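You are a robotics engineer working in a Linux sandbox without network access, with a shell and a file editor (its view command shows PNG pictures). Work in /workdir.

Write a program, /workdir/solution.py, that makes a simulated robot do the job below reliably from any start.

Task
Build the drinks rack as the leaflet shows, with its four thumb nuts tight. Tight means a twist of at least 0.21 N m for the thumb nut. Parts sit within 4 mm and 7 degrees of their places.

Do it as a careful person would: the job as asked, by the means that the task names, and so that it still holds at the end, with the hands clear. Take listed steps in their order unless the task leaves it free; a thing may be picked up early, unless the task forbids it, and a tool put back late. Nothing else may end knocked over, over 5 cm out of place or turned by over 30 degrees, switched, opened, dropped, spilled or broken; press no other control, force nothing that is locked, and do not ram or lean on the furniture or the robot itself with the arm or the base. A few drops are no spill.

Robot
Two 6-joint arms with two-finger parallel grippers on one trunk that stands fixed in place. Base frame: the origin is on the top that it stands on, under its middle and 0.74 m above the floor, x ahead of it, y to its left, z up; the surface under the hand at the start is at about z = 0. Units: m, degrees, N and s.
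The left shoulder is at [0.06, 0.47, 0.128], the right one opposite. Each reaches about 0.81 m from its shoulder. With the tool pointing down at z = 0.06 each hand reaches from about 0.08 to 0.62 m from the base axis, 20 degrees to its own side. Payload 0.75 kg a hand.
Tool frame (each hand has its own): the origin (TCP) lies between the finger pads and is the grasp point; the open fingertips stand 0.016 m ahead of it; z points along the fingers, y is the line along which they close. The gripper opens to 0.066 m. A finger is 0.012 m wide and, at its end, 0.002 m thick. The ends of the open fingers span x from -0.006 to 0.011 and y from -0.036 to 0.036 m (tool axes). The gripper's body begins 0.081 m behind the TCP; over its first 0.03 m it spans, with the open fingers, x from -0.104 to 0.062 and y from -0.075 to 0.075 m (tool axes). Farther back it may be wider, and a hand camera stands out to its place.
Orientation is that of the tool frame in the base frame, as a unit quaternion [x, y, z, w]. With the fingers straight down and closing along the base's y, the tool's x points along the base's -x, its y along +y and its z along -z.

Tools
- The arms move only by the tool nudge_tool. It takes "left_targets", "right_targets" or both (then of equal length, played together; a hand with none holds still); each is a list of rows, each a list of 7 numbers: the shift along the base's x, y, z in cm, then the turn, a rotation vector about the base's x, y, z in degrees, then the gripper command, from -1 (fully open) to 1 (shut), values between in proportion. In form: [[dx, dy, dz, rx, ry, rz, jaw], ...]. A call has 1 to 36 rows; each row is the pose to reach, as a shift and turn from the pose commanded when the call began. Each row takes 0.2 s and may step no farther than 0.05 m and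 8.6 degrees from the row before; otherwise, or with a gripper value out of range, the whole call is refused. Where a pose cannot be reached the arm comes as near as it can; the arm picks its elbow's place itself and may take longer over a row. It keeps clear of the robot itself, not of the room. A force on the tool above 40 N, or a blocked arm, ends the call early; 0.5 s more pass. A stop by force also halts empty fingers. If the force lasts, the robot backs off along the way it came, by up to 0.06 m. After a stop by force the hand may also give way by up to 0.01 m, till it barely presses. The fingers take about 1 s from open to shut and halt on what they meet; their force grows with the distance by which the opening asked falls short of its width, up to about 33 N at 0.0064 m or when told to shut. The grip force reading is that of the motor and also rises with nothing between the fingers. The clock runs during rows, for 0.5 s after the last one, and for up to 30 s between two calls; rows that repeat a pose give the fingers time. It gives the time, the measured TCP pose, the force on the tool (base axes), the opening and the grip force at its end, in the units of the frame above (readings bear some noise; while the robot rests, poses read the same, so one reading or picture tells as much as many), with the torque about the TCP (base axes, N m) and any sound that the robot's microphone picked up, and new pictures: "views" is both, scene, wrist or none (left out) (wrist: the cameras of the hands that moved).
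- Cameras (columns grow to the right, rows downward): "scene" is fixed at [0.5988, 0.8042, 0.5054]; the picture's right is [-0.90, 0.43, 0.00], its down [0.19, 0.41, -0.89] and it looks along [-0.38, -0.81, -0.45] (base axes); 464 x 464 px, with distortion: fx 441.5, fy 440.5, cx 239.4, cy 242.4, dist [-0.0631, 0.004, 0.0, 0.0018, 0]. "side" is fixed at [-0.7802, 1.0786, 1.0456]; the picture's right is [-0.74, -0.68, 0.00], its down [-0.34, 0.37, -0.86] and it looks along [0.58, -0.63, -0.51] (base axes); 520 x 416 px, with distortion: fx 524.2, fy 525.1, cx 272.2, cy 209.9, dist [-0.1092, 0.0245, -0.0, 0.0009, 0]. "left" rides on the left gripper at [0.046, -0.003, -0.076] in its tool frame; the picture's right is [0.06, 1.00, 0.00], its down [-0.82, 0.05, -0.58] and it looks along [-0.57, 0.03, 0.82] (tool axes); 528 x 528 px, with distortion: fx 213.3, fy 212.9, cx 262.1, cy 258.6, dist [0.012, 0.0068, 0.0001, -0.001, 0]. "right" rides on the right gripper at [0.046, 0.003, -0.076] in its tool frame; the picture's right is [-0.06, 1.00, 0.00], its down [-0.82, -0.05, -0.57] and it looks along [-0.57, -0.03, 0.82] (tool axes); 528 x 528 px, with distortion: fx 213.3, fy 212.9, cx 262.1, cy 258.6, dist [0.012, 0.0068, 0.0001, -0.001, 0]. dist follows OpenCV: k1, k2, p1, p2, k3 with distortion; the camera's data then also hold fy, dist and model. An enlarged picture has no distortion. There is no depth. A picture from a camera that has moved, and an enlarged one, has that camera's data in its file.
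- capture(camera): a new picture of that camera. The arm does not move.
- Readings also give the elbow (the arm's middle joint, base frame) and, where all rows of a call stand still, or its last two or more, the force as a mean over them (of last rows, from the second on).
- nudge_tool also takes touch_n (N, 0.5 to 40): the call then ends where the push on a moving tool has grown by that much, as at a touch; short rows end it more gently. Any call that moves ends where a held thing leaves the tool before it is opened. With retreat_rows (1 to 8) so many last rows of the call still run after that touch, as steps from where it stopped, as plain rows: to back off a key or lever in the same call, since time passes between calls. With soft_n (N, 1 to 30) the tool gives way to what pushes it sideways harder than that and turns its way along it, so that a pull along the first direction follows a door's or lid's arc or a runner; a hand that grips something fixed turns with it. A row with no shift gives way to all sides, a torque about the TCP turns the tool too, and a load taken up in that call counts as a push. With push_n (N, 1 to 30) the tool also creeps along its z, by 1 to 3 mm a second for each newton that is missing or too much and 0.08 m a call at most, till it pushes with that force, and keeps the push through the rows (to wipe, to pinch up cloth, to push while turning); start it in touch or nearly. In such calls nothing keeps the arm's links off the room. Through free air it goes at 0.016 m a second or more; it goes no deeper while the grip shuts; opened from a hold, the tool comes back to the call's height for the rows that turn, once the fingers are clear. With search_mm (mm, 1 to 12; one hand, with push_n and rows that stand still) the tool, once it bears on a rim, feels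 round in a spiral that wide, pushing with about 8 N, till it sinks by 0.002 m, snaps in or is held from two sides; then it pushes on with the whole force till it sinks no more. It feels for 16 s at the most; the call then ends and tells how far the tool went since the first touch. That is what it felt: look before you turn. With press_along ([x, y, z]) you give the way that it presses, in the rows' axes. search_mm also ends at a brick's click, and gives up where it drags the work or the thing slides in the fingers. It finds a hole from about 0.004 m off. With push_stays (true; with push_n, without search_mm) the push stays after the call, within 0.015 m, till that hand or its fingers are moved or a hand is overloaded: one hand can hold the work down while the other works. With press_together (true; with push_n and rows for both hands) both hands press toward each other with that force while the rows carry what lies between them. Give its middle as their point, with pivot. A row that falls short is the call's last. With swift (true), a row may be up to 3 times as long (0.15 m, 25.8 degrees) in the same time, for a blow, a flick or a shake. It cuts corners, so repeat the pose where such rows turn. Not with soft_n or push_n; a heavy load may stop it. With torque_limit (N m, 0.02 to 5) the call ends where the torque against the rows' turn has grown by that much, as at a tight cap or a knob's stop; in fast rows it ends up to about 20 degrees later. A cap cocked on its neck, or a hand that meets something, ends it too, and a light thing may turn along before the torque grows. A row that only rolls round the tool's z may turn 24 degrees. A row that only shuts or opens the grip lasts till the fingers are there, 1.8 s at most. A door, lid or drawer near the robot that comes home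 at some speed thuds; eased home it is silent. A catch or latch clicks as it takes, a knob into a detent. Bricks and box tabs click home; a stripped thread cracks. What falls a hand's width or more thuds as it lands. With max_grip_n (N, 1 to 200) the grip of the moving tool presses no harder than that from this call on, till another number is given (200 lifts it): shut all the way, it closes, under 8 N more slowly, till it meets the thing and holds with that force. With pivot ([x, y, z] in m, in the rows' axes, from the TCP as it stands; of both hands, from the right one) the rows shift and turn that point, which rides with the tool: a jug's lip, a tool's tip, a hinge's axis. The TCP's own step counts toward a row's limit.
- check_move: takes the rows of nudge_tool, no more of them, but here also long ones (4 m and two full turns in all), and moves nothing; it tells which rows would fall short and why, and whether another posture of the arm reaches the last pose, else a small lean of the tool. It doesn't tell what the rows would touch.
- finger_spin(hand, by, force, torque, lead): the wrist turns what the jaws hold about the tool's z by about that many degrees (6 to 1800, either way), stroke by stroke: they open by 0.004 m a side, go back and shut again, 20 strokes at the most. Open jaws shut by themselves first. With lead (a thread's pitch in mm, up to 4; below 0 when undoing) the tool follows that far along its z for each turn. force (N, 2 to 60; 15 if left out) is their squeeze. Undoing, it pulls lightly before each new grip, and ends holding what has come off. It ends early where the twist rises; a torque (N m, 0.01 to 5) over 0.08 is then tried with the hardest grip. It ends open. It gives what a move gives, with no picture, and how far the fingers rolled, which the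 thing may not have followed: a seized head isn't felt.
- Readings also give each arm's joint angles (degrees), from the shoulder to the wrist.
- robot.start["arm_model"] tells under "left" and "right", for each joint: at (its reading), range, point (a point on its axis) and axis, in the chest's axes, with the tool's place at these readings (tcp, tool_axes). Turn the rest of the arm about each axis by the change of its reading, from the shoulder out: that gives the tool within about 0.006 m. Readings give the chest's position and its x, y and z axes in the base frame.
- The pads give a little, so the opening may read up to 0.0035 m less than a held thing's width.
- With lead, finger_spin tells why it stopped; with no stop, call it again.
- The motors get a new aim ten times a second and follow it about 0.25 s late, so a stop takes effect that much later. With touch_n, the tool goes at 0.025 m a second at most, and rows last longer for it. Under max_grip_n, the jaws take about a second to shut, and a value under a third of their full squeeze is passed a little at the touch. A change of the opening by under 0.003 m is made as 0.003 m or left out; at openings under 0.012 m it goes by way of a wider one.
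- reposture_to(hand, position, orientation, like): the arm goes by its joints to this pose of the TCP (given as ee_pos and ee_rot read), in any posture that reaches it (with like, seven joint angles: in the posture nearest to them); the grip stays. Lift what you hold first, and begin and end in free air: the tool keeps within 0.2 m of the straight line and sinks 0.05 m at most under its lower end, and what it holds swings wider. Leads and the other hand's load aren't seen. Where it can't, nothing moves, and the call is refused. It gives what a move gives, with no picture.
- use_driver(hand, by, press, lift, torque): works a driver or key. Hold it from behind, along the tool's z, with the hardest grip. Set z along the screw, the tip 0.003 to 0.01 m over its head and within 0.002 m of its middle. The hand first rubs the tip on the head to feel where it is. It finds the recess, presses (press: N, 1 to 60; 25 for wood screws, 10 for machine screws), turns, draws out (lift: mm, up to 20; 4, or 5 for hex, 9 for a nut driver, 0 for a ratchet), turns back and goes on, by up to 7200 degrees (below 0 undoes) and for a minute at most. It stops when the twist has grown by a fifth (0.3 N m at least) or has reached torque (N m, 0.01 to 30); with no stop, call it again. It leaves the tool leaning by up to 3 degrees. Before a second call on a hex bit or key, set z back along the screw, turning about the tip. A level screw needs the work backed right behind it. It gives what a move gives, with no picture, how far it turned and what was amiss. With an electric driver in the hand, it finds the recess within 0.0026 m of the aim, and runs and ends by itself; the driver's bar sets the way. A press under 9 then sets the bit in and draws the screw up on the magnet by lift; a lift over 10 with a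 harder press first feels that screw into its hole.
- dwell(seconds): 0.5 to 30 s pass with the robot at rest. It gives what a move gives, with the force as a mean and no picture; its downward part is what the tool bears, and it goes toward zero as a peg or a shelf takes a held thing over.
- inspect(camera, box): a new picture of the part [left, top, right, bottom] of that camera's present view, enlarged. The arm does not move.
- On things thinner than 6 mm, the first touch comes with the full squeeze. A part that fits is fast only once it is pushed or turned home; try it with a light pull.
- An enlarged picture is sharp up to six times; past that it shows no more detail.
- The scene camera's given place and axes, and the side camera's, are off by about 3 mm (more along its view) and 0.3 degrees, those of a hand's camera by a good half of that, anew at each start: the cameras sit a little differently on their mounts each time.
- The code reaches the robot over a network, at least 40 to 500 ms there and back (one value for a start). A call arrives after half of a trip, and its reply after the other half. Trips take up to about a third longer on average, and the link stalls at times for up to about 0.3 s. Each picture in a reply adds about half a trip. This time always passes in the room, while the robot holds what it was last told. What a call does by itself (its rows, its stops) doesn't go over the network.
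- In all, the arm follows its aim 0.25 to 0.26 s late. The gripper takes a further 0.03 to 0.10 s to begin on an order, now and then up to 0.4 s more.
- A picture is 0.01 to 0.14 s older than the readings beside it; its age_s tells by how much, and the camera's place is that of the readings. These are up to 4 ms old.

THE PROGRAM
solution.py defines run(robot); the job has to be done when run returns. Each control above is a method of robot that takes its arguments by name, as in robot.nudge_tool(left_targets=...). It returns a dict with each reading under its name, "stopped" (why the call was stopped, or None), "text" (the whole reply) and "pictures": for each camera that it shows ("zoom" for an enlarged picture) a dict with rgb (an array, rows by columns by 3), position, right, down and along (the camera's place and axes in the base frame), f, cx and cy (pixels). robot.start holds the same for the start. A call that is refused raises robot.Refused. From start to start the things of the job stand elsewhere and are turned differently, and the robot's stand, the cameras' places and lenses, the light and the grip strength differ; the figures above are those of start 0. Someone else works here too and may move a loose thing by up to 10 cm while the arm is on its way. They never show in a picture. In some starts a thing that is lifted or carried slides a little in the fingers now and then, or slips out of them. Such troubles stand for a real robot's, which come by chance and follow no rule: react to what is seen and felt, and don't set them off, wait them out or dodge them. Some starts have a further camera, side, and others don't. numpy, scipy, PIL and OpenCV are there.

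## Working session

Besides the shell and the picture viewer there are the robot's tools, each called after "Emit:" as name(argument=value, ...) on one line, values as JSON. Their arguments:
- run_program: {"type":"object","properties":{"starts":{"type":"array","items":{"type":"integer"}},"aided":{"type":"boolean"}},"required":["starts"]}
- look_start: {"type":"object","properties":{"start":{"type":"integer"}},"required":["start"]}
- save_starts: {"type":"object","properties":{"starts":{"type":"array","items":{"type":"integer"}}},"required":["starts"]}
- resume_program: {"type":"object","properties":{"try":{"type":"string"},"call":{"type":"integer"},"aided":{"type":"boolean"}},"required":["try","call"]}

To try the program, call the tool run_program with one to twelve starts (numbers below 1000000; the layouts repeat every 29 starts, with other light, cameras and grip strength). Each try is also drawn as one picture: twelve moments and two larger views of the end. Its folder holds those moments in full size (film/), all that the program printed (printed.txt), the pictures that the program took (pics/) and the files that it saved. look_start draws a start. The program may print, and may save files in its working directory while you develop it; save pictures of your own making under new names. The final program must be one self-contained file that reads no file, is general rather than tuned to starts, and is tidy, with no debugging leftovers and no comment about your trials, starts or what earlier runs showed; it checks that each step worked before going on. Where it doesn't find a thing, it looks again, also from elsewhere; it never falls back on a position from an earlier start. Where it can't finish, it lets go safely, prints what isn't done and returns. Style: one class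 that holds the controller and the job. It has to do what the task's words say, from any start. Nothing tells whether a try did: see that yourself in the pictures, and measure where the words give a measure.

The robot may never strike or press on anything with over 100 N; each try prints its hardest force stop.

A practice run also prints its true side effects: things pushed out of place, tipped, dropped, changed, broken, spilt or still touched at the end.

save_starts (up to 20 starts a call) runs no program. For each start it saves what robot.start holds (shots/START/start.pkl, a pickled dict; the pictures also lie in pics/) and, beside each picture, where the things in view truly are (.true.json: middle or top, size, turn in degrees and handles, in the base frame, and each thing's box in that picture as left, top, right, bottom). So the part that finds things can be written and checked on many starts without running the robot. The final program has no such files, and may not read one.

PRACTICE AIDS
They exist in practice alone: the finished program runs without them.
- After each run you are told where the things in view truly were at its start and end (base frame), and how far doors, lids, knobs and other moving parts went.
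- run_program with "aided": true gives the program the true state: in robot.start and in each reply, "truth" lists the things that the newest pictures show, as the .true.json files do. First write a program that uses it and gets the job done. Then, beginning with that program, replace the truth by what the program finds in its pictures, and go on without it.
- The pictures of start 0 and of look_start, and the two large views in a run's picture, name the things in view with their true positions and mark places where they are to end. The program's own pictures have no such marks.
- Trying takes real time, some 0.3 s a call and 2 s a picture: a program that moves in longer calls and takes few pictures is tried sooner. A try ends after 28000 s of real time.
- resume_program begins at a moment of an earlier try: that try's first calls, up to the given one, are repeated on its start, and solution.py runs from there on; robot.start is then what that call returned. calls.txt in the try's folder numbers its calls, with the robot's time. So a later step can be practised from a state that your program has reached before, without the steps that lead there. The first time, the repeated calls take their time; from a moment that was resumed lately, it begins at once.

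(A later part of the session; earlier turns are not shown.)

View /workdir/tmp/t.png

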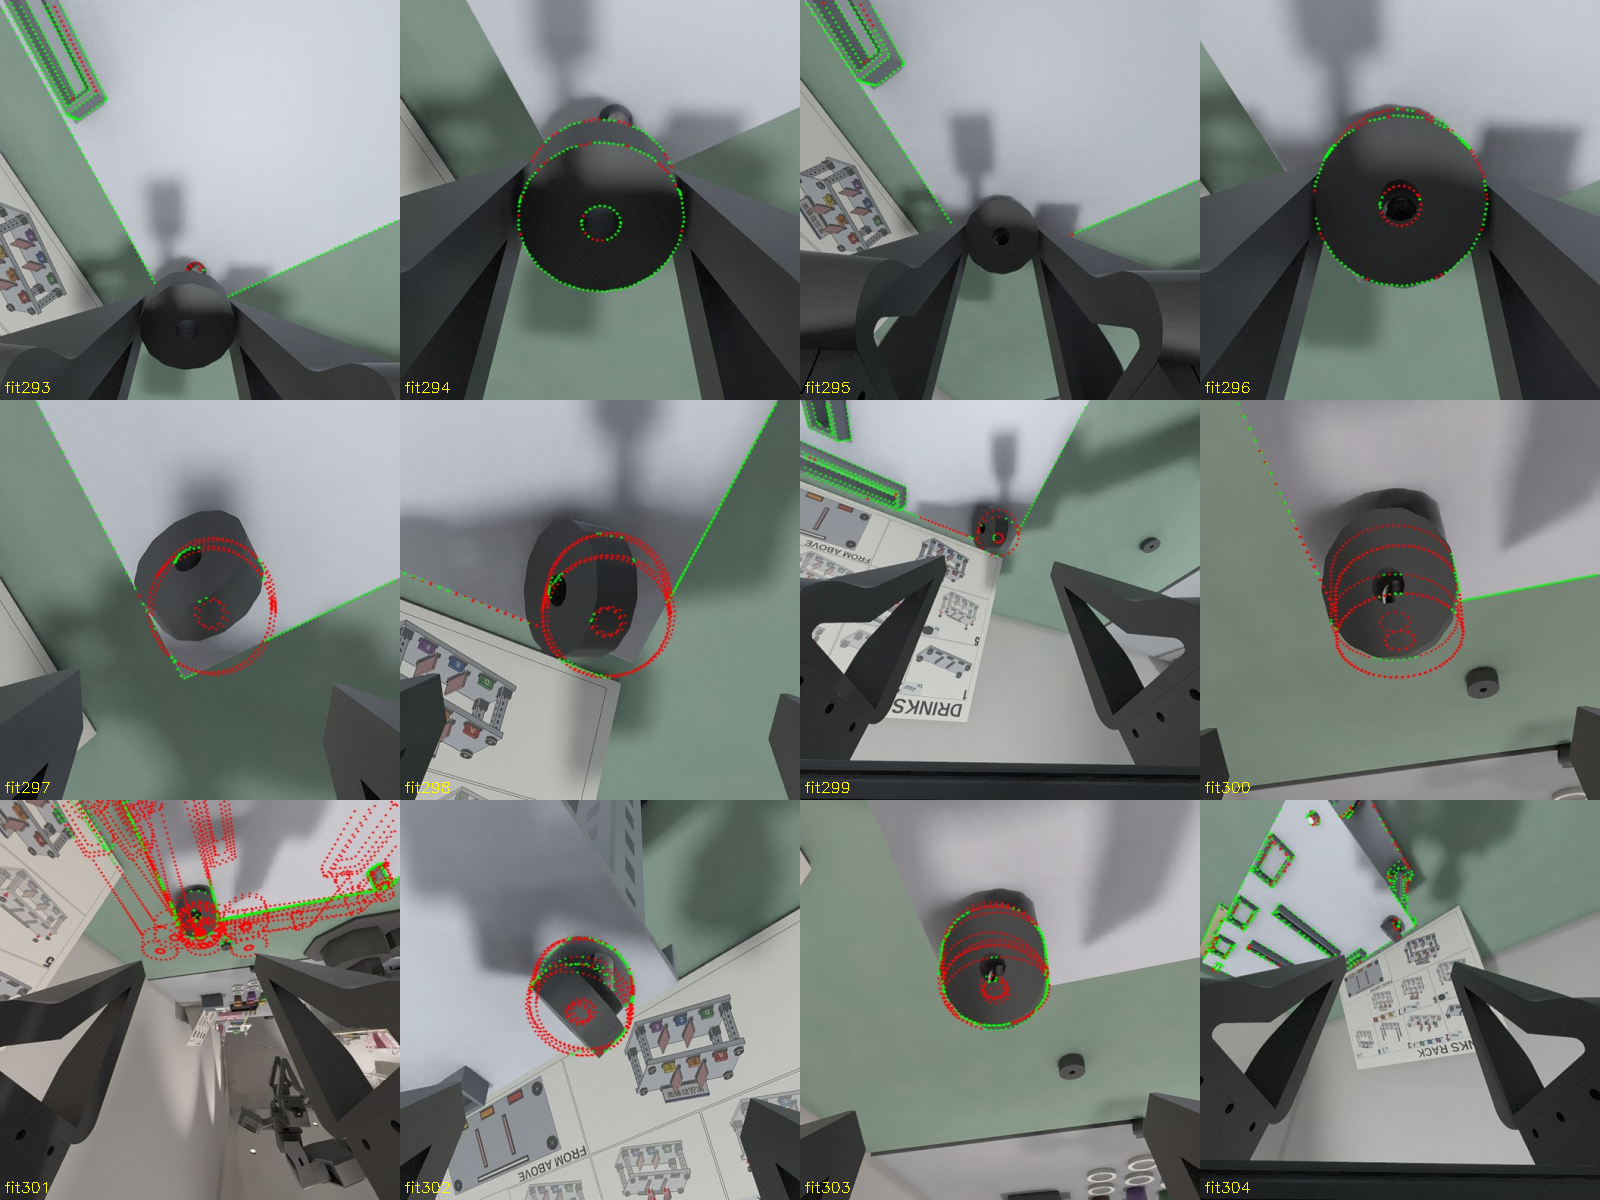

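```bash
cd /workdir; sed -n 855,886p runs/043_start16/out.txt | cut -c1-230; echo; grep -h -A0 "  short" runs/0{3[0-9],4[0-3]}_start*/out.txt | wc -l; python3 - <<'E'
import glob,re
import numpy as np
rows=[]
for f in sorted(glob.glob('/workdir/runs/0[23][0-9]_start*/out.txt')+glob.glob('/workdir/runs/04*_start*/out.txt')):
    kind=None;last=None;ent=None
    for l in open(f):
        if ' PLAN ' in l: kind=l.split('PLAN ')[1].split()[0]; par=' False ' in l
        if kind=='nut' and par:
            if '  in hand' in l: last=l.strip().split('in hand')[1]
            if '  entered' in l: ent=l.strip().split('entered')[1]
            if '  short' in l: print(f.split('/')[3],'ent',ent[:50],'hand',last,'short',l.strip().split('short')[1])
E
```

```text
1397.1 #526   pic288 left nut score 0.62 n 45 surprise 1.1 [ 0.42 -0.27 -0.14  0.12 -3.02  4.59] 
1397.1 #526 FOUND nut [320.68 561.99  14.22] 0.0
1402.6 #528   pic289 left nut score 0.53 n 144 surprise 2.5 [-0.47 -0.46 -0.64 -0.08 -4.66  2.01] 
1402.6 #528   collar [np.float64(1.8000000000000007), np.float64(32.50000000000001)]
1402.6 #528 EXAMINED nut [321.44 560.74  14.21] [-0.99 -0.16 -0.01]
1402.6 #528 PLAN nut left left tilt 0 0.028 1.4 False [162.22  68.08  -0.04] [413.16  78.23 178.06]
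1413.5 #531   pic290 left nut score 0.89 n 140 surprise 1.9 [ 0.12 -1.06  0.48 -0.19 -1.63  2.62] 
1415.7 #533   pic291 left nut score 0.73 n 146 surprise 1.4 [ 0.23 -0.17  0.64 -0.08  1.57 -2.02] 
1418.9 #536   lined up [ 1.27 -0.32  0.34 -0.31  0.21  0.05]
1422.6 #540   lined up [-0.62  0.04 -1.06 -0.02  0.02 -0.01]
1425.4 #542   gripped 0.0269 22.7 [ 1.45 -0.03 -0.66  0.14  0.06 -0.11]
1427.8 #545   pic292 left nut score 0.83 n 177 surprise 0.5 [ 0.02  0.56  0.44 -0.65 -0.04 -0.29] 
1427.8 #545   in hand [-0.01  0.06 -0.63  0.16 -0.81 -0.22]
1435.1 #547   pic293 left base score 0.90 n 286 surprise 2.0 [ 0.49 -1.39 -1.14  0.11  0.04  0.07] 
1435.1 #547   pic293 left deck score 0.92 n 311 surprise 0.6 [-0.04 -0.11 -0.12  0.02  0.08  0.03] 
1435.1 #548   pic294 left nut score 0.80 n 176 surprise 0.2 [ 0.01 -0.01 -0.01 -0.01 -0.01 -0.12] 
1435.1 #548   pic294 left nut score 0.78 n 176 surprise 1.5 [ 0.01  3.32 -4.97 -0.03 -0.01 -0.12] 
1435.1 #548   in hand [-0.05  0.06 -0.63  0.23 -0.83 -0.3 ]
1439.3 #551   lined up [ 0.06  0.53 -0.68  0.36  0.26  0.28]
1440.6 #552   entered [ 0.11  0.25  4.78 -0.29 -0.23 -0.23] [5.7, -6.0, 5.7]
1442.3 #553   entered [-1.43 -0.99 -1.26  0.16  0.14 -0.34] [0.6, -0.3, 6.2]
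1443.8 #554   seated [-0.02 -0.92 -1.75  0.07 -0.17 -0.24] [5.1, -6.7, 3.6]
1443.8 #555   pic295 left base score 0.96 n 213 surprise 1.4 [-0.66 -0.2  -0.39  0.   -0.04  0.02] 
1443.8 #555   pic295 left deck score 0.96 n 213 surprise 0.9 [-0.17 -0.09 -0.12 -0.02 -0.01  0.07] 
1443.8 #556   pic296 left nut score 0.66 n 191 surprise 3.1 [ -0.19  -0.94  -3.37 -11.41  -0.36  -0.44] 
1443.8 #556   pic296 left nut score 0.66 n 191 surprise 3.7 [ -0.2    2.43  -8.24 -11.4   -0.28  -0.39] 
1443.8 #556   in hand [  3.17  -0.11  -2.57   0.14 -12.25  -0.44]
1443.8 #556   short [-1.01 -2.74 -0.15  9.87 -5.88 -0.13]
1449.6 #560   pic297 left base score 0.36 n 211 surprise 1.6 [ 1.15 -0.25  0.   -0.01  0.11  0.01] REJECT
1449.6 #560   pic297 left deck score 0.36 n 211 surprise 1.6 [ 0.86 -0.29  0.07 -0.02  0.16  0.02] REJECT
1449.6 #560   pic297 left nut score 0.16 n 142 surprise 1.6 [ 1.86  0.13  0.33  0.5  -0.49 -0.11] REJECT
1453.1 #562   pic298 left base score 0.30 n 213 surprise 1.2 [ 0.75 -0.44  0.07  0.04  0.12 -0.01] REJECT

567
024_start3 ent  [ 0.63  0.35  1.49 -0.08  0.24  0.23] [5.2, -5.7, hand  True [-0.61  0.33 -0.15 -0.26 -1.33  0.63] short  -1.787219294997422
024_start3 ent  [ 0.43 -0.74  0.09 -0.02 -0.07 -0.04] [0.5, -0.3, hand  True [-1.45  0.34 -0.77 -0.23 -1.31 -0.59] short  -1.5732211805782603
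024_start3 ent  [ 0.62 -0.    2.14  0.06  0.01 -0.09] [2.0, 1.2,  hand  True [-0.56  0.07 -0.41 -0.2  -0.65  0.73] short  -0.8357617402137418
024_start3 ent  [-0.12  0.18 -1.65 -0.21  0.1   0.03] [-0.2, -0.4 hand  True [ 0.09  0.07  0.44 -0.45 -1.71  0.13] short  -1.1126965929319776
025_start0 ent  [-1.28 -0.42  1.6  -0.4   0.03 -0.45] [5.8, -6.7, hand  [-0.07  0.66  3.13 -0.13 -0.9  -0.23] short  [-1.46  0.59 -2.32 -0.27  0.44 -0.24]
025_start0 ent  [-0.03  0.63  8.56 -0.77 -0.49  0.29] [0.4, -0.1, hand  [-0.24  0.51  3.15 -0.15 -0.17  0.2 ] short  [-0.49  1.33  8.34 -1.01 -0.62  0.31]
025_start0 ent  [-1.    1.25  7.96 -0.67 -0.38 -0.06] [-0.8, 2.8, hand  [-0.26  0.53  3.19 -0.15 -0.24  0.05] short  [-1.58  1.85  8.13 -0.66 -0.3  -0.  ]
025_start0 ent  [ 0.52 -1.39  8.08 -1.14 -0.59  0.08] [0.9, -1.5, hand  [-0.26  0.55  3.18 -0.14 -0.2  -0.05] short  [ 0.28 -0.94  8.33 -1.13 -0.57  0.09]
025_start0 ent  [ 0.47 -1.79  8.37 -1.31 -0.36  0.1 ] [0.4, 0.0,  hand  [-0.25  0.56  3.16 -0.12 -0.17 -0.12] short  [ 0.09 -1.17  8.2  -1.27 -0.46  0.08]
025_start0 ent  [ 0.16  0.46  8.05 -0.8  -0.35 -0.07] [0.3, -0.5, hand  [-0.26  0.56  3.17 -0.09 -0.18 -0.19] short  [-0.38  0.97  8.27 -0.81 -0.31 -0.08]
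025_start0 ent  [ 0.51 -0.59 -0.15 -0.04 -0.12  0.04] [-0.9, 0.4, hand  [-0.02  0.55  2.79 -0.13  0.16 -0.22] short  [-1.93  4.07  0.02  1.06  0.5  -0.64]
025_start0 ent  [ 0.79 -1.54  8.24 -1.26 -0.77  0.12] [0.2, 1.4,  hand  [-1.2   0.49  3.04 -0.03  0.23 -0.15] short  [ 0.31 -0.7   8.38 -0.75 -0.72  0.1 ]
025_start0 ent  [ 0.59  0.24  8.13 -0.85 -0.55  0.32] [-0.8, 2.6, hand  [-1.2   0.5   3.03 -0.09  0.2  -0.2 ] short  [-0.13  1.12  8.51 -0.48 -0.47  0.25]
025_start0 ent  [ 0.75 -0.73  9.07 -1.01 -0.62 -0.1 ] [-0.1, -0.2 hand  [-1.12  0.5   2.93 -0.13  0.4  -0.25] short  [ 0.24  0.53  9.12 -0.41 -0.49 -0.03]
025_start0 ent  [ 0.06 -0.02  8.81 -0.92 -0.56  0.1 ] [1.0, -1.4, hand  [-1.18  0.49  3.01 -0.18  0.29 -0.27] short  [-0.43  1.02  8.74 -0.4  -0.46  0.03]
025_start0 ent  [ 0.38 -1.14  8.37 -1.01 -0.53 -0.03] [0.6, 0.7,  hand  [-1.19  0.48  3.03 -0.2   0.26 -0.31] short  [-0.16 -0.12  8.52 -0.56 -0.54 -0.02]
025_start0 ent  [-0.05 -0.27 -0.27  0.25  0.02 -0.11] [-0.4, 0.1, hand  [-1.12  0.45  2.91 -0.17 -0.14 -0.32] short  [-0.49  1.1  -0.26  0.24  0.08  0.07]
025_start0 ent  [ 0.24 -0.51  8.69 -0.95 -0.46  0.03] [-1.0, 3.6, hand  [-2.2   0.41  3.06 -0.02  0.35  0.01] short  [-0.15 -0.2   8.77 -0.78 -0.35 -0.11]
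025_start0 ent  [ 0.01 -0.11  8.42 -1.03 -0.49  0.09] [0.3, 0.0,  hand  [-2.22  0.43  3.08 -0.03  0.35  0.04] short  [-0.4  -0.01  8.55 -0.9  -0.42  0.01]
025_start0 ent  [-0.37 -0.06  8.39 -0.86 -0.32  0.32] [0.6, 0.6,  hand  [-2.21  0.43  3.08 -0.03  0.37  0.07] short  [-0.41  0.16  8.72 -0.81 -0.26  0.19]
025_start0 ent  [-0.09  0.45  8.54 -0.88 -0.29  0.04] [0.2, -1.0, hand  [-2.19  0.41  3.04 -0.04  0.46  0.09] short  [-0.52  0.67  8.87 -0.68 -0.1  -0.06]
025_start0 ent  [ 0.21  0.14  9.3  -0.82 -0.62  0.28] [-0.2, 0.9, hand  [-2.23  0.4   3.11 -0.06  0.34  0.11] short  [-0.14  0.18  9.43 -0.74 -0.55  0.21]
025_start0 ent  [ 0.85 -0.05 -0.04  0.12 -0.18  0.72] [-0.5, 0.4, hand  [-1.92  0.38  2.66 -0.08  0.79  0.11] short  [-0.07  1.32  0.61  0.2  -0.16  0.06]
025_start0 ent  [ 0.01 -0.17  9.51 -1.06 -0.6   0.08] [0.3, 1.8,  hand  [-0.16  0.34  3.   -0.13  0.16 -0.06] short  [-0.4   0.14  9.39 -0.93 -0.57 -0.03]
025_start0 ent  [ 0.35 -1.19  9.79 -1.33 -0.75  0.08] [1.5, -1.4, hand  [-0.18  0.35  3.07 -0.15  0.05 -0.04] short  [-0.02 -0.96  9.55 -1.31 -0.68 -0.05]
025_start0 ent  [ 0.3  -0.97  9.41 -1.14 -0.59 -0.09] [1.7, -0.2, hand  [-0.16  0.35  3.04 -0.16  0.06 -0.03] short  [ 0.06 -0.63  9.47 -1.15 -0.59 -0.17]
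025_start0 ent  [ 0.12  0.21  9.48 -0.99 -0.73  0.05] [-0.7, 2.4, hand  [-0.17  0.35  3.02 -0.14  0.09 -0.02] short  [-0.26  0.56  9.6  -0.86 -0.61 -0.08]
025_start0 ent  [ 0.57 -1.21  9.3  -1.25 -0.53 -0.09] [0.2, 0.7,  hand  [-0.13  0.35  2.99 -0.15  0.14 -0.02] short  [ 0.47 -1.09  9.73 -1.13 -0.54 -0.11]
025_start0 ent  [ 1.61  0.19  0.27 -0.15 -0.46  0.45] [0.2, -0.5, hand  [-0.06  0.35  2.9  -0.18  0.03  0.07] short  [ 0.89 -0.66  0.77  0.1  -0.06 -0.06]
025_start0 ent  [ 0.84 -0.97  9.96 -1.23 -0.46  0.12] [-2.5, 3.1, hand  [ 0.09  0.31  2.97 -0.11 -0.15  0.1 ] short  [ 0.7  -0.14  9.94 -1.05 -0.49 -0.07]
025_start0 ent  [ 0.76 -0.3   9.81 -0.94 -0.69 -0.08] [0.0, -0.2, hand  [ 0.15  0.32  2.86 -0.13  0.01  0.1 ] short  [ 0.22  0.79  9.9  -0.64 -0.6  -0.17]
025_start0 ent  [ 0.53 -0.69  9.58 -1.01 -0.66  0.23] [-0.2, 0.6, hand  [ 0.17  0.32  2.84 -0.16  0.04  0.14] short  [-0.01  0.28  9.88 -0.69 -0.58  0.1 ]
025_start0 ent  [ 0.44 -0.88  9.8  -1.08 -0.6  -0.13] [0.7, -0.6, hand  [ 0.11  0.32  2.93 -0.18 -0.13  0.18] short  [-0.06 -0.17  9.72 -0.92 -0.56 -0.31]
025_start0 ent  [-0.44  0.05  9.58 -1.14 -0.55  0.4 ] [0.8, 0.0,  hand  [ 0.15  0.32  2.88 -0.19 -0.05  0.21] short  [-1.09  1.2   9.76 -0.83 -0.53  0.26]
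025_start0 ent  [ 0.49  0.58  0.67  0.1  -0.35 -0.04] [-0.1, -1.3 hand  [ 0.73  0.31  1.97 -0.22  1.4   0.22] short  [-0.36  0.82  1.45  0.64  2.09 -0.15]
025_start0 ent  [ 0.59 -1.18  9.31 -1.47 -0.67  0.01] [-0.1, 0.5, hand  [-0.97  0.31  2.87  0.05  0.34 -0.22] short  [ 0.21 -0.51  9.89 -1.09 -0.45 -0.13]
025_start0 ent  [ 0.36 -1.18  9.22 -1.28 -0.54 -0.06] [1.7, -1.5, hand  [-0.93  0.32  2.81  0.02  0.41 -0.27] short  [-0.26 -0.67  9.74 -0.74 -0.33 -0.04]
025_start0 ent  [ 0.54 -1.34  9.08 -1.17 -0.53 -0.03] [0.8, -0.9, hand  [-1.01  0.32  2.94 -0.    0.22 -0.31] short  [ 0.08 -0.59  9.24 -0.95 -0.43 -0.01]
025_start0 ent  [-0.08 -0.61  9.61 -1.29 -0.58  0.02] [-0.5, 1.0, hand  [-0.93  0.32  2.82 -0.01  0.39 -0.34] short  [-0.59  0.2   9.58 -0.68 -0.33  0.01]
025_start0 ent  [ 1.03 -2.04  9.75 -1.18 -0.74  0.  ] [1.0, -0.9, hand  [-0.94  0.31  2.84 -0.04  0.37 -0.37] short  [ 0.25 -1.08  9.98 -0.82 -0.45 -0.09]
025_start0 ent  [ 0.34 -0.17  0.33 -0.1   0.07 -0.03] [-0.5, 1.3, hand  [-0.42  0.28  2.04 -0.08  1.28 -0.41] short  [-0.03  1.59  1.13  1.06 -0.47  0.14]
025_start0 ent  [ 0.03 -1.25  9.68 -1.42 -0.48 -0.24] [0.0, 0.1,  hand  [ 0.38  0.28  2.91 -0.31  0.13 -0.03] short  [-0.39 -0.85  9.71 -1.24 -0.41 -0.21]
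025_start0 ent  [-0.41 -1.01  9.   -1.18 -0.63 -0.06] [-1.2, 1.2, hand  [ 0.48  0.29  2.74 -0.34  0.43 -0.05] short  [-0.94 -0.26  9.42 -0.74 -0.46 -0.14]
025_start0 ent  [-0.04 -0.87  9.61 -1.22 -0.54 -0.03] [2.2, -2.3, hand  [ 0.37  0.3   2.91 -0.36  0.14 -0.05] short  [-0.38 -0.11  9.75 -1.09 -0.48 -0.13]
025_start0 ent  [ 0.7  -1.55  9.38 -1.16 -0.67  0.07] [1.4, -0.8, hand  [ 0.42  0.3   2.83 -0.4   0.27 -0.06] short  [-0.11 -1.16  9.79 -0.9  -0.47  0.01]
025_start0 ent  [-0.57 -0.1   9.31 -1.02 -0.45 -0.19] [-1.2, 2.2, hand  [ 0.4   0.3   2.88 -0.41  0.2  -0.06] short  [-0.79  0.47  9.46 -0.85 -0.4  -0.19]
025_start0 ent  [ 0.56 -0.22  0.56  0.04  0.3   0.14] [-0.5, -1.3 hand  [ 0.76  0.27  2.55 -0.31  0.67 -0.02] short  [-0.3  -0.22  0.29  0.05  0.48 -0.04]
025_start0 ent  [ 0.74 -1.18  9.75 -1.2  -0.58  0.05] [0.7, -0.5, hand  [-1.44  0.24  2.76 -0.09  0.86 -0.02] short  [ 0.21 -0.1  10.09 -0.49 -0.56  0.06]
025_start0 ent  [ 1.03 -0.78  9.66 -1.22 -0.84  0.14] [0.3, -3.1, hand  [-1.47  0.25  2.82 -0.1   0.8   0.02] short  [ 0.64  0.1  10.   -0.6  -0.75  0.06]
025_start0 ent  [ 0.39 -1.25  9.95 -1.38 -0.7  -0.05] [1.9, -2.0, hand  [-1.36  0.23  2.64 -0.12  1.07  0.04] short  [-0.24  0.07 10.25 -0.48 -0.56 -0.06]
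025_start0 ent  [ 0.85 -1.86  9.58 -1.23 -0.56 -0.15] [0.9, -1.8, hand  [-1.37  0.23  2.67 -0.16  1.08  0.05] short  [ 0.21 -0.64 10.01 -0.35 -0.47 -0.15]
025_start0 ent  [ 1.   -1.78  9.69 -1.26 -0.6   0.01] [0.0, 0.3,  hand  [-1.46  0.22  2.8  -0.19  0.84  0.08] short  [ 0.28 -0.62  9.96 -0.56 -0.57 -0.01]
025_start0 ent  [ 0.06  0.67  0.33  0.03 -0.    0.07] [1.7, 0.4,  hand  [-1.23  0.25  2.43 -0.1   1.15  0.1 ] short  [ 0.7   1.04  0.77  0.76 -0.55 -0.18]
025_start1 ent  [ 0.06 -0.21  0.41 -0.07 -0.02 -0.01] [4.6, -5.3, hand  [-1.15  0.46 -0.99  0.07 -2.08  0.42] short  [-0.05 -0.14 -1.96 -0.6  -0.79 -0.17]
025_start1 ent  [-0.39 -0.83  4.31 -0.68 -0.21  0.16] [1.6, -1.1, hand  [-1.11  0.45 -0.17 -0.18 -0.75 -0.2 ] short  [-1.5  -1.1   4.08 -0.88 -0.24  0.2 ]
025_start1 ent  [ 0.99 -0.41  4.28 -0.53 -0.41 -0.03] [-0.6, 0.8, hand  [-1.1   0.46 -0.21 -0.16 -1.   -0.24] short  [ 0.14 -0.57  4.55 -0.81 -0.43  0.01]
025_start1 ent  [ 0.18 -0.64  4.18 -0.59 -0.3   0.14] [0.4, -0.8, hand  [-1.09  0.47 -0.27 -0.16 -1.15 -0.27] short  [-0.74 -0.72  4.09 -0.72 -0.33  0.21]
025_start1 ent  [-0.06 -0.83  3.99 -0.25 -0.27 -0.05] [0.9, -2.0, hand  [-1.07  0.47 -0.32 -0.18 -1.21 -0.27] short  [-1.02 -0.74  4.14 -0.58 -0.13  0.04]
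025_start1 ent  [ 0.51 -0.5   3.94 -0.59 -0.31  0.39] [1.8, -3.2, hand  [-1.05  0.47 -0.37 -0.18 -1.33 -0.29] short  [-0.93 -0.16  3.94 -0.38 -0.26 -0.04]
025_start1 ent  [0.12 1.02 0.35 0.14 0.04 0.03] [0.8, -1.1, 0.6] hand  [-0.86  0.48 -0.68 -0.18 -1.2  -0.35] short  [-1.27 -0.07  0.21 -0.11  0.74  0.21]
025_start1 ent  [ 0.71  0.43  3.95 -0.37 -0.17 -0.22] [3.1, -3.3, hand  [-0.36  0.42  0.57  0.16 -0.3   0.12] short  [ 0.72 -0.35  3.76 -0.56 -0.52 -0.05]
025_start1 ent  [ 0.61 -0.55  3.56 -0.37 -0.29 -0.11] [2.2, -1.2, hand  [-0.35  0.43  0.54  0.15 -0.47  0.11] short  [ 0.13 -0.68  3.71 -0.82 -0.61  0.35]
025_start1 ent  [ 0.16  0.16  3.7  -0.33 -0.29 -0.02] [4.1, -3.7, hand  [-0.3   0.43  0.45  0.16 -0.54  0.1 ] short  [-0.12 -0.65  3.79 -0.67 -0.41  0.35]
025_start1 ent  [ 0.28 -0.01  3.81 -0.41 -0.37  0.3 ] [3.0, -4.0, hand  [-0.32  0.43  0.47  0.14 -0.99  0.1 ] short  [-0.54  0.06  3.71 -0.71 -0.33  0.13]
025_start1 ent  [ 1.7  -0.24  3.69  0.   -0.41 -0.02] [0.7, -1.8, hand  [-0.29  0.43  0.41  0.11 -1.23  0.09] short  [ 0.61 -0.02  3.7  -0.54 -0.56  0.23]
025_start1 ent  [-0.5   1.3   0.41 -0.16 -0.01 -0.44] [-0.7, -0.3 hand  [-0.21  0.42  0.29  0.14 -1.21  0.14] short  [-0.7   1.4  -0.22  0.38  0.11  0.18]
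025_start1 ent  [ 0.1  -0.04  3.11 -0.4  -0.24  0.01] [2.8, -4.5, hand  [-0.21  0.36 -0.21 -0.38 -1.56  0.17] short  [-0.99  0.1  -2.06 -0.7  -0.76 -0.07]
025_start10 ent  [ 0.75 -0.13  3.94 -0.29 -0.63 -0.05] [4.0, -5.4, hand  [-1.44  0.37 -0.54 -0.04 -0.5  -0.06] short  [ 0.11 -0.43  3.56 -0.37 -0.49  0.07]
025_start10 ent  [ 0.65  0.23  3.79  0.02 -0.33  0.28] [4.6, -3.9, hand  [-1.42  0.36 -0.62 -0.1  -0.66 -0.06] short  [-0.05  0.39  3.92 -0.11 -0.31  0.36]
025_start10 ent  [ 0.5   0.1   3.81 -0.44 -0.55  0.05] [4.5, -4.0, hand  [-1.43  0.37 -0.61 -0.11 -0.74 -0.05] short  [ 0.47 -0.36  4.   -0.36 -0.57 -0.  ]
025_start10 ent  [ 0.31 -0.07  3.94 -0.2  -0.43 -0.1 ] [-1.4, 2.0, hand  [-1.37  0.35 -0.8  -0.16 -1.68 -0.08] short  [-0.34  0.18  3.97 -0.89 -0.97  0.05]
025_start10 ent  [ 1.29 -1.04  4.29 -0.5  -0.58  0.07] [1.6, -1.1, hand  [-1.38  0.37 -0.79 -0.22 -1.72 -0.04] short  [ 0.75  0.25  4.3  -0.08 -0.38  0.32]
025_start10 ent  [ 2.18 -0.27  0.16 -0.22 -0.1   0.5 ] [0.3, -0.9, hand  [-1.36  0.38 -0.81 -0.16 -2.12 -0.04] short  [-0.1   0.49  0.06 -0.02 -0.04  0.08]
025_start10 ent  [-0.31  0.36  3.97 -0.25 -0.3  -0.22] [5.2, -4.5, hand  [-0.1   0.34  0.07  0.14 -1.49 -0.24] short  [-1.24  0.83  3.94 -1.18 -0.85  0.2 ]
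025_start10 ent  [ 0.42 -0.62  4.1  -0.51 -0.54 -0.04] [-3.9, 3.6, hand  [-0.08  0.33 -0.    0.08 -1.56 -0.37] short  [-0.62  0.17  4.   -0.41 -0.47  0.24]
025_start10 ent  [ 0.16  0.17  3.91 -0.35 -0.37 -0.2 ] [4.9, -4.4, hand  [-0.03  0.34 -0.09  0.07 -2.34 -0.42] short  [-0.64  0.81  4.08 -0.84 -0.67  0.07]
025_start10 ent  [ 0.29  0.69  4.15 -0.19 -0.44  0.2 ] [3.3, -1.7, hand  [-0.01  0.34 -0.16  0.09 -2.52 -0.48] short  [-0.53  1.3   4.31  0.01 -0.38  0.4 ]
025_start10 ent  [-0.23  0.71  3.97 -0.2  -0.5   0.24] [3.4, -4.3, hand  [-0.01  0.34 -0.16  0.11 -2.66 -0.54] short  [-0.22  1.19  3.95 -0.2  -0.19 -0.03]
025_start10 ent  [-0.29  0.91 -0.66 -0.27  0.21  0.41] [0.7, -0.7, hand  [ 0.11  0.33 -0.33  0.18 -2.71 -0.55] short  [-0.4   0.52 -0.25 -0.13  0.    0.47]
025_start10 ent  [-0.24  0.4  -3.27  0.2   0.09 -0.2 ] [-0.5, 1.4, hand  [ 0.35  0.28 -0.7  -0.16 -0.07  0.37] short  [-1.95  1.02 -2.76  0.43  0.42  0.26]
< truncated lines 115-116 >
...41 -0.36 -0.02] [5.4, -4.4, hand  [-0.27  0.4   0.22  0.25 -0.49  0.25] short  [-0.05  0.35  3.67 -0.4  -0.44  0.08]
025_start12 ent  [-0.93 -0.05  3.32 -0.09 -0.19  0.14] [4.9, -4.5, hand  [-0.29  0.38  0.31  0.25 -0.67  0.22] short  [-0.71 -0.6   3.53 -0.82 -0.34  0.04]
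025_start12 ent  [-0.35  0.27  3.26 -0.58 -0.38 -0.16] [4.7, -5.4, hand  [-0.3   0.39  0.28  0.32 -0.59  0.21] short  [-0.24  0.28  3.48 -0.36 -0.27  0.04]
025_start12 ent  [-0.7   0.45  3.53 -0.36 -0.35 -0.22] [2.9, -3.2, hand  [-0.25  0.39  0.23  0.33 -0.77  0.19] short  [-0.49  0.52  3.5  -0.43 -0.38  0.44]
025_start12 ent  [ 1.65 -0.56  0.61  0.1   0.09  0.12] [-0.2, -1.1 hand  [-0.1   0.37 -0.    0.3  -0.86  0.17] short  [ 0.87  1.35 -0.12  0.27 -0.06  0.41]
025_start12 ent  [ 0.26 -0.26  3.28 -0.43 -0.42 -0.28] [5.1, -5.4, hand  [-0.74  0.27 -0.37  0.11 -0.04  0.09] short  [ 0.42 -0.46  3.6  -0.2  -0.39 -0.01]
025_start12 ent  [-0.18 -0.23  3.33 -0.38 -0.19  0.05] [4.8, -5.1, hand  [-0.74  0.28 -0.37  0.07 -0.27  0.13] short  [-0.21 -0.11  3.46 -0.3  -0.78 -0.16]
025_start12 ent  [-0.79  0.62  3.38 -0.13 -0.28  0.04] [4.2, -4.7, hand  [-0.67  0.29 -0.5  -0.01 -0.45  0.13] short  [ 0.76  0.51  3.64 -0.62 -0.32  0.27]
025_start12 ent  [-0.39  0.08  3.52 -0.55 -0.53  0.2 ] [5.2, -4.2, hand  [-0.69  0.3  -0.44  0.02 -0.53  0.14] short  [ 0.61 -0.15  3.69 -0.31 -0.38  0.2 ]
025_start12 ent  [-0.19 -0.35  3.76 -0.5  -0.48  0.15] [3.7, -3.8, hand  [-0.69  0.3  -0.43  0.   -0.79  0.14] short  [ 0.81 -0.23  3.63 -0.28 -0.4   0.19]
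025_start12 ent  [ 0.75  0.08 -0.22 -0.38 -0.04  0.22] [-0.8, -0.5 hand  [-0.75  0.31 -0.33  0.11 -1.21  0.16] short  [ 0.86  1.01 -0.07 -0.23  0.06  0.38]
025_start12 ent  [ 0.39 -1.12  2.11 -0.21 -0.26  0.07] [3.9, -4.5, hand  [-0.3   0.24 -0.31 -0.08 -0.4  -0.31] short  [-0.37 -0.47 -1.21  0.13 -0.06  0.09]
025_start13 ent  [ 0.34 -0.66  1.02 -0.17 -0.27 -0.1 ] [5.1, -5.3, hand  [-0.    0.38  0.2   0.   -1.71 -0.09] short  [-0.76  0.03 -2.24 -0.8  -1.05 -0.27]
025_start13 ent  [ 0.19  0.03 -1.29 -0.02 -0.07  0.2 ] [1.1, -1.1, hand  [ 0.48  0.43 -0.01 -0.07 -1.52 -0.2 ] short  [ 0.16  0.22 -1.59 -1.07 -0.6  -0.19]
025_start13 ent  [ 0.11 -0.17  1.3   0.11  0.14 -0.04] [4.6, 4.6,  hand  [-0.33 -0.05 -0.69 -0.05 -1.29  0.1 ] short  [-1.17 -0.54 -2.55 -0.12  0.48 -0.15]
025_start14 ent  [ 0.38 -0.5  -2.11 -0.01 -0.   -0.08] [4.7, -4.1, hand  [ 0.79  0.01  1.58  0.01 -0.85  0.38] short  [ 0.69  0.36 -0.09 -0.84 -0.52  0.07]
025_start2 ent  [ 0.76 -0.82  0.93  0.15  0.18 -0.1 ] [6.1, -5.2, hand  [ 0.57  0.42 -0.26 -0.1  -1.56  0.14] short  [-0.44 -0.5  -2.23 -0.6  -0.37  0.21]
025_start4 ent  [ 0.75 -0.92  3.94 -0.46 -0.57  0.02] [-3.4, 3.9, hand  [-1.5  -0.13  2.47  0.42 -0.33  0.34] short  [ 0.89  0.54  4.08 -0.47 -0.62 -0.32]
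025_start4 ent  [ 0.34 -1.24 -2.1   0.06  0.17 -0.05] [1.8, -1.7, hand  [-1.45 -0.15  2.33  0.39 -1.14  0.47] short  [ 0.25 -0.8  -1.71 -0.75 -0.75 -0.21]
025_start6 ent  [ 0.81  0.3  -0.5  -0.16 -0.18  0.28] [5.4, -5.5, hand  [ 0.81  0.13 -0.47 -0.01 -0.9   0.16] short  [ 0.78 -0.45 -2.02  0.04 -0.26 -0.21]
025_start8 ent  [ 0.43  0.58  1.55 -0.03 -0.16 -0.05] [5.1, -4.6, hand  [-0.3  -0.22 -0.58 -0.17 -0.45  0.32] short  [ 0.97 -0.22 -2.11  0.39  0.22 -0.03]
027_start0 ent  [-0.36 -0.05  2.22 -0.14 -0.01 -0.18] [5.9, -7.6, hand  [-0.59  0.17 -0.59  0.02 -0.27 -0.36] short  [ 0.38  1.   -1.76  0.07 -0.08  0.16]
028_start0 ent  [ 0.15  0.52  1.85 -0.08 -0.23 -0.15] [3.8, -5.4, hand  [-0.8   0.18 -0.54  0.05 -0.75 -0.41] short  [ 0.7   0.39 -2.03 -0.41  0.22  0.15]
029_start0 ent  [-0.25 -0.13  2.68 -0.14 -0.17  0.02] [6.4, -7.1, hand  [-1.13  0.14 -0.46 -0.15 -0.69 -0.02] short  [ 0.16  0.73 -2.08 -0.42  0.1  -0.16]
030_start0 ent  [-0.41 -0.47  2.15 -0.18 -0.01  0.17] [5.3, -6.6, hand  [-1.18  0.37 -0.35  0.05 -0.43 -0.06] short  [-0.31  1.88 -1.08  0.21  0.17  0.02]
030_start0 ent  [-0.13 -0.15  3.86 -0.02 -0.02  0.02] [3.4, -5.1, hand  [-2.07  0.32 -0.83 -0.01 -0.34 -0.19] short  [-0.47  1.33  3.73 -0.18 -0.28  0.09]
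030_start0 ent  [ 0.29 -0.82  3.52 -0.41 -0.17  0.1 ] [1.9, -3.3, hand  [-2.06  0.32 -0.85 -0.03 -0.39 -0.23] short  [ 0.02 -0.33  3.65 -0.33 -0.29 -0.16]
030_start0 ent  [ 0.33 -0.19  3.88 -0.61 -0.48  0.31] [3.4, -4.3, hand  [-2.13  0.32 -0.78 -0.06 -0.61 -0.26] short  [ 0.02 -0.08  3.55 -0.29 -0.25 -0.11]
030_start0 ent  [-0.24  0.47  3.82 -0.32 -0.29 -0.03] [2.3, -3.7, hand  [-2.03  0.32 -0.91 -0.09 -0.45 -0.29] short  [-0.38  1.    3.65 -0.22 -0.31  0.16]
030_start0 ent  [ 0.1   0.63  3.45 -0.36 -0.34  0.23] [2.9, -4.6, hand  [-2.06  0.31 -0.87 -0.13 -0.59 -0.3 ] short  [-0.74  0.48  3.76  0.1   0.06 -0.34]
030_start0 ent  [-0.2   0.03 -0.52 -0.   -0.16  0.12] [0.5, 1.3,  hand  [-2.2   0.31 -0.7  -0.11 -1.29 -0.29] short  [-0.18 -0.01 -0.34 -0.02  0.15  0.13]
030_start0 ent  [ 0.16  0.59  3.9  -0.22 -0.31 -0.05] [3.0, -4.2, hand  [-0.88  0.3  -0.92 -0.06  0.19  0.15] short  [-0.73  0.81  3.89 -0.2  -0.15  0.13]
030_start0 ent  [ 0.2  -0.35  3.99 -0.57 -0.22  0.29] [3.9, -3.0, hand  [-0.86  0.31 -0.95 -0.06  0.12  0.22] short  [-1.25  0.77  3.88  0.01  0.02  0.05]
030_start0 ent  [ 0.31 -1.5   3.38 -0.71 -0.28  0.04] [0.9, -2.2, hand  [-0.97  0.31 -0.78 -0.08 -0.36  0.3 ] short  [-1.19  0.62  3.74 -0.25 -0.09 -0.13]
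030_start0 ent  [ 1.51 -1.    3.75 -0.47 -0.48 -0.01] [1.2, -1.3, hand  [-1.    0.31 -0.76 -0.05 -0.61  0.35] short  [-0.07 -0.23  3.54 -0.56 -0.32 -0.15]
030_start0 ent  [ 1.14  0.69  3.8  -0.19 -0.51  0.09] [2.9, -4.2, hand  [-0.99  0.32 -0.78 -0.04 -0.75  0.43] short  [-0.11  0.82  3.66 -0.3  -0.25 -0.31]
030_start0 ent  [-0.64  0.8   2.66  0.06 -0.35  0.02] [-3.4, 2.8, hand  [-0.3   0.28  2.81 -0.07  1.31  0.43] short  [ 1.37 -0.76  0.88 -0.27  1.76 -0.3 ]
030_start0 ent  [ 0.1   0.41  3.68 -0.19 -0.08  0.11] [2.6, -5.1, hand  [-0.03  0.28 -0.48 -0.09 -0.46  0.06] short  [ 0.55 -0.18  3.39 -0.49 -0.29  0.03]
030_start0 ent  [ 0.36 -0.15  3.37 -0.29 -0.1  -0.06] [-0.1, 0.4, hand  [-0.02  0.29 -0.53 -0.12 -0.55  0.06] short  [ 0.41 -0.3   3.47 -0.54 -0.47 -0.03]
030_start0 ent  [ 0.41 -0.03  3.58 -0.43 -0.33  0.1 ] [3.0, -4.4, hand  [-0.01  0.28 -0.54 -0.17 -0.83  0.09] short  [-0.4   0.88  3.66 -0.47 -0.38 -0.45]
030_start0 ent  [ 0.4   0.46  3.75 -0.15 -0.21  0.05] [3.6, -4.4, hand  [ 0.    0.27 -0.57 -0.2  -0.89  0.12] short  [ 0.84  0.52  3.65 -0.42 -0.46 -0.08]
030_start0 ent  [-0.35 -0.64  3.08 -0.37  0.07 -0.14] [2.6, -5.7, hand  [-0.    0.29 -0.5  -0.21 -1.86  0.16] short  [-0.08 -1.04 -2.55 -0.66 -0.82 -0.14]
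030_start11 ent  [-0.97 -0.49 -2.11 -0.03  0.33  0.11] [4.6, -6.6, hand  [-0.4   0.03  0.07 -0.14 -1.23  0.24] short  [ 0.15 -0.51 -0.09 -0.62 -0.28 -0.09]
030_start11 ent  [-1.45 -0.32 -1.25  0.12  0.19 -0.01] [-1.1, -0.2 hand  [ 1.7  -0.04 -0.77  0.21 -0.41  0.29] short  [ 0.27 -0.64  0.06  0.07  0.1  -0.3 ]
030_start11 ent  [-0.35 -0.13 -0.19  0.06  0.01 -0.05] [-0.1, 0.2, hand  [ 0.02  0.1  -0.61 -0.24 -0.25 -0.19] short  [-1.   -0.3  -2.2  -0.27  0.67  0.26]
030_start11 ent  [ 0.97  0.96  3.99  0.44 -0.58  0.1 ] [0.7, 0.8,  hand  [-1.2   0.16  0.09  0.03 -1.1  -0.27] short  [ 1.42  1.17  3.99  0.91 -0.57  0.26]
030_start11 ent  [ 0.99  1.23  3.76  0.61 -0.34 -0.02] [0.7, 0.8,  hand  [-1.24  0.16  0.14  0.   -1.09 -0.3 ] short  [ 1.17  0.16  3.89  0.45 -0.32 -0.02]
030_start11 ent  [-0.11  0.61  2.39  0.2  -0.01  0.01] [1.7, 3.1,  hand  [-1.14  0.16  0.04 -0.01 -1.59 -0.36] short  [ 0.26 -0.04 -2.01  0.24 -0.27  0.02]
030_start16 ent  [ 0.7   0.29  0.39  0.24  0.01 -0.21] [5.3, -6.0, hand  [-0.03  0.05  0.52 -0.02 -0.94  0.32] short  [ 0.71 -0.87 -1.43  0.62 -0.21  0.09]
030_start2 ent  [ 0.06  0.16  3.57 -0.24 -0.37  0.03] [5.7, -5.3, hand  [-0.94  0.19  0.41 -0.51 -0.62 -0.2 ] short  [-0.25 -0.43  3.73 -0.52 -0.55  0.12]
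030_start2 ent  [ 0.26 -0.95  3.73 -0.23 -0.29  0.34] [5.8, -4.9, hand  [-1.    0.19  0.51 -0.57 -0.77 -0.16] short  [-0.09 -0.53  3.49 -0.3  -0.37  0.07]
030_start2 ent  [-0.39  0.54  3.4  -0.42 -0.57 -0.35] [5.3, -4.7, hand  [-0.91  0.2   0.34 -0.59 -0.53 -0.18] short  [-0.61 -0.6   3.56  0.03 -0.13 -0.08]
030_start2 ent  [ 0.11 -0.1   3.46 -0.19 -0.32 -0.  ] [5.7, -5.8, hand  [-0.93  0.2   0.37 -0.59 -0.77 -0.22] short  [-0.31 -0.31  3.58  0.09 -0.11  0.1 ]
030_start2 ent  [ 0.21 -0.43  3.28 -0.44 -0.44 -0.27] [4.7, -5.1, hand  [-0.89  0.2   0.31 -0.61 -0.62 -0.25] short  [-0.01 -0.96  3.47  0.24 -0.18  0.05]
030_start2 ent  [-2.19  0.33  0.75  0.1  -0.16 -0.11] [1.1, 0.2,  hand  [-0.61  0.21 -0.12 -0.62 -0.02 -0.36] short  [-1.91  0.4  -0.07  0.07  0.9   0.36]
030_start2 ent  [ 0.48  0.12  1.91 -0.06 -0.13  0.07] [7.3, -5.1, hand  [ 0.41  0.19 -0.99 -0.1  -0.99 -0.15] short  [ 0.38 -0.69 -2.47 -0.36 -0.81 -0.3 ]
030_start2 ent  [ 0.25 -0.75  3.31 -0.36 -0.3   0.14] [-0.7, -0.3 hand  [-0.27  0.17 -0.91 -0.09 -0.7  -0.25] short  [-0.97  0.08 -2.18 -0.55 -0.07  0.24]
030_start2 ent  [-0.27  0.08  1.52  0.32 -0.29  0.09] [4.2, 4.3,  hand  [-0.03 -0.06 -1.43 -0.25 -0.35 -0.26] short  [-0.55 -0.15 -1.11 -0.3   0.38 -0.02]
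030_start2 ent  [ 1.26  0.11 -1.03  0.12 -0.26  0.11] [2.3, 0.1,  hand  [-0.18 -0.14 -0.25 -0.27 -0.49 -0.21] short  [-1.33  0.55 -1.22  0.04 -0.25 -0.96]
030_start22 ent  [-0.12  0.    3.66 -0.22 -0.34  0.11] [4.5, -4.9, hand  [ 0.07  0.17 -1.86  0.09 -1.66 -0.23] short  [ 1.11  0.23 -1.85 -0.83 -0.79  0.22]
030_start22 ent  [-0.18 -0.99  3.51 -0.66 -0.14 -0.12] [-0.4, 0.2, hand  [-0.43  0.16 -0.93 -0.1  -5.28 -0.55] short  [-0.76  0.06  3.58 -5.   -2.83  0.27]
030_start22 ent  [ 0.6  -0.35  3.6  -0.23 -0.25  0.18] [2.0, -1.3, hand  [-0.34  0.19 -1.16 -0.1  -6.23 -0.7 ] short  [ 0.38  0.44  3.99 -0.27 -0.36 -0.12]
030_start22 ent  [ 0.23 -0.74 -0.53 -0.21 -0.07  0.12] [0.1, -0.7, hand  [-0.38  0.2  -1.08 -0.07 -6.54 -0.78] short  [ 0.33  0.19 -0.56  0.15 -0.29 -0.28]
030_start22 ent  [ 0.12  0.03  2.41  0.36 -0.11 -0.03] [4.3, 2.3,  hand  [ 1.62 -0.09  0.76 -0.33 -0.31  0.11] short  [-0.58  0.02 -2.18 -0.33 -0.15 -0.02]
030_start22 ent  [ 0.2   0.06  1.84 -0.08  0.09  0.18] [2.3, 1.8,  hand  [ 0.45 -0.07  0.29  0.11 -0.48  0.28] short  [ 0.07 -0.69 -1.4  -0.1  -0.15  0.28]
030_start5 ent  [ 0.74  0.54  2.11 -0.03 -0.33 -0.11] [5.5, -3.9, hand  [-1.18  0.23  0.42  0.22 -0.35  0.14] short  [ 0.84 -0.17 -2.05  0.28 -0.17 -0.17]
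030_start5 ent  [ 0.    0.32 -1.77 -0.07  0.08  0.07] [1.3, -1.3, hand  [ 0.68  0.16 -1.6  -0.07 -0.68 -0.23] short  [-0.28 -0.77 -1.65  0.03 -0.13  0.05]
030_start5 ent  [ 0.68  0.57  0.7   0.27 -0.27  0.04] [4.9, 4.7,  hand  [-0.5  -0.05 -0.56 -0.37 -1.04 -0.14] short  [ 0.82 -0.03 -1.92 -0.04  0.    0.26]
030_start5 ent  [ 0.48 -0.06  1.65  0.03 -0.19 -0.15] [2.7, 1.6,  hand  [-0.31 -0.04 -0.93 -0.19 -1.55 -0.23] short  [-1.18  0.34 -1.4  -0.23  0.   -0.38]
030_start6 ent  [ 0.67  0.01  1.93 -0.12 -0.25  0.25] [4.4, -5.3, hand  [ 0.33  0.16 -0.84  0.03 -1.55 -0.24] short  [ 0.44 -1.05 -2.46 -0.56 -0.58 -0.  ]
030_start6 ent  [ 0.13 -0.25 -0.67  0.01 -0.22 -0.03] [0.2, -2.4, hand  [-0.72  0.09  0.12  0.05 -0.96  0.12] short  [ 0.13 -0.54  0.68 -0.63 -0.5  -0.3 ]
030_start6 ent  [ 0.25 -0.02 -0.67  0.23 -0.14 -0.3 ] [0.6, 0.4,  hand  [-0.81 -0.1  -1.14  0.03 -1.3   0.27] short  [ 0.19 -0.31 -1.99 -0.14 -0.21  0.02]
030_start6 ent  [ 0.09  0.24 -1.27 -0.19  0.06 -0.15] [-0.1, 0.2, hand  [-0.06 -0.12 -0.1  -0.32 -1.57  0.37] short  [-0.35 -1.48 -0.44  0.19 -0.16  0.28]
030_start9 ent  [ 0.48  0.23 -1.35  0.2   0.01  0.18] [7.1, -4.6, hand  [-0.6   0.1   2.48 -0.25 -1.05  0.59] short  [-0.26 -0.77 -1.91 -0.52 -0.37 -0.06]
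030_start9 ent  [ 0.12 -0.88  0.56 -0.22 -0.13 -0.19] [1.1, -0.5, hand  [ 0.97  0.1   0.28  0.06 -1.19  0.32] short  [-0.31 -1.15 -1.79 -0.54 -0.36 -0.39]
030_start9 ent  [-0.1   0.13 -0.51  0.03  0.06  0.12] [6.5, 5.1,  hand  [-1.13 -0.2  -0.99 -0.19 -0.36 -0.33] short  [-0.81  0.41 -0.11 -0.11  0.27  0.13]
030_start9 ent  [-0.14  0.26  0.91  0.1   0.11  0.02] [-0.4, 0.6, hand  [-0.97 -0.17 -0.91  0.08 -1.25 -0.16] short  [-1.1   0.2  -0.92 -0.1   0.17  0.05]
031_start16 ent  [ 1.12 -0.43  1.85 -0.08 -0.03 -0.03] [5.5, -5.7, hand  [-0.47  0.04 -0.88 -0.07 -0.72  0.15] short  [ 0.84 -0.88 -1.28  0.56 -0.3   0.19]
034_start16 ent  [-0.04  0.34  0.32  0.08 -0.01  0.09] [6.3, -5.7, hand  [ 0.17  0.1  -0.04  0.11 -0.88 -0.11] short  [-0.82  0.02 -1.03 -0.07 -0.03 -0.03]
034_start16 ent  [ 0.31 -0.88  2.57 -0.28 -0.07  0.08] [3.5, -4.7, hand  [ 0.08  0.08 -0.47 -0.02 -1.67 -0.25] short  [ 0.25  0.   -2.07 -0.89 -1.04 -0.3 ]
034_start16 ent  [ 0.26 -0.14  0.96 -0.   -0.23 -0.26] [3.9, 3.0,  hand  [-0.8   0.21 -1.42  0.23 -2.   -0.27] short  [-0.17 -0.56 -0.96  0.4  -0.61 -0.39]
034_start16 ent  [0.19 0.9  0.16 0.14 0.03 0.43] [0.0, 0.4, 1.0] hand  [ 0.19  0.22 -1.28  0.04 -1.79  0.07] short  [-1.31 -1.29 -1.3   0.42 -0.41 -0.  ]
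034_start6 ent  [ 0.26 -0.03  2.08 -0.05  0.01 -0.01] [4.4, -6.4, hand  [-0.09  0.11 -0.88  0.12 -0.49 -0.02] short  [ 0.15 -0.29  0.55  0.15 -0.26 -0.03]
034_start6 ent  [ 0.46 -0.43  4.09 -0.48 -0.32 -0.06] [-0.2, 1.3, hand  [-0.92  0.09  0.04 -0.19 -0.79  0.47] short  [ 0.38 -0.8   4.23 -0.72 -0.48 -0.19]
034_start6 ent  [ 0.46 -0.62  4.25 -0.38 -0.23  0.07] [1.4, -2.0, hand  [-0.91  0.09  0.01 -0.23 -1.2   0.66] short  [ 0.76 -1.59  3.85 -0.82 -0.48 -0.08]
034_start6 ent  [ 0.49 -0.83  4.05 -0.55 -0.35  0.05] [-1.3, 2.5, hand  [-0.92  0.08 -0.03 -0.26 -1.28  0.83] short  [-0.03 -1.57  3.79 -0.71 -0.44 -0.13]
034_start6 ent  [ 0.17 -0.36  3.86 -0.47 -0.19 -0.06] [0.9, -1.9, hand  [-0.91  0.09 -0.04 -0.3  -1.61  0.94] short  [-0.05 -0.84  4.   -0.95 -0.44 -0.14]
034_start6 ent  [-0.15 -0.17  3.66 -0.38 -0.11 -0.06] [1.6, -5.1, hand  [-0.89  0.09 -0.08 -0.34 -1.76  1.03] short  [ 0.72 -1.4   3.63 -0.89 -0.46 -0.  ]
034_start6 ent  [ 0.37 -0.66  3.65 -0.4  -0.32 -0.  ] [0.4, -3.4, hand  [-0.81  0.09 -0.24 -0.4  -2.26  1.08] short  [-0.31 -0.89  4.02 -0.91 -0.57 -0.09]
034_start6 ent  [ 0.22  0.18  3.8  -0.18 -0.18 -0.24] [0.5, -0.7, hand  [-0.81  0.08 -0.23 -0.42 -2.74  1.13] short  [ 0.53 -0.53  3.7  -0.87 -0.71 -0.1 ]
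034_start6 ent  [ 0.12 -0.25  3.7  -0.46 -0.11 -0.05] [0.1, -2.9, hand  [-0.75  0.08 -0.35 -0.47 -2.89  1.21] short  [ 0.67 -1.4   3.69 -0.74 -0.82 -0.13]
034_start6 ent  [ 0.53  0.04  1.94  0.1  -0.05 -0.47] [0.0, 0.6,  hand  [-0.68  0.08 -0.44 -0.48 -3.    1.31] short  [-0.52  0.17 -0.29 -0.23  0.05  0.01]
034_start6 ent  [-0.1  -0.82  2.03 -0.33 -0.11  0.17] [3.4, -5.2, hand  [-0.64  0.11 -0.66 -0.1  -1.24 -0.16] short  [-0.72 -1.22 -2.4  -0.77 -0.09  0.14]
034_start6 ent  [ 0.14  0.48 -0.95 -0.03  0.02  0.08] [0.7, 0.6,  hand  [-0.63 -0.08  2.09  0.13 -1.21  0.22] short  [-0.4  -0.74 -1.54  0.27 -0.22  0.02]
034_start6 ent  [-0.97 -0.15 -0.57  0.37  0.12  0.08] [-0.2, 1.3, hand  [-1.7  -0.07  2.1  -0.48 -1.8  -0.23] short  [-0.63 -0.07 -2.15  0.57  0.13  0.2 ]
043_start16 ent  [-1.43 -0.99 -1.26  0.16  0.14 -0.34] [0.6, -0.3, hand  [  3.17  -0.11  -2.57   0.14 -12.25  -0.44] short  [-1.01 -2.74 -0.15  9.87 -5.88 -0.13]
```

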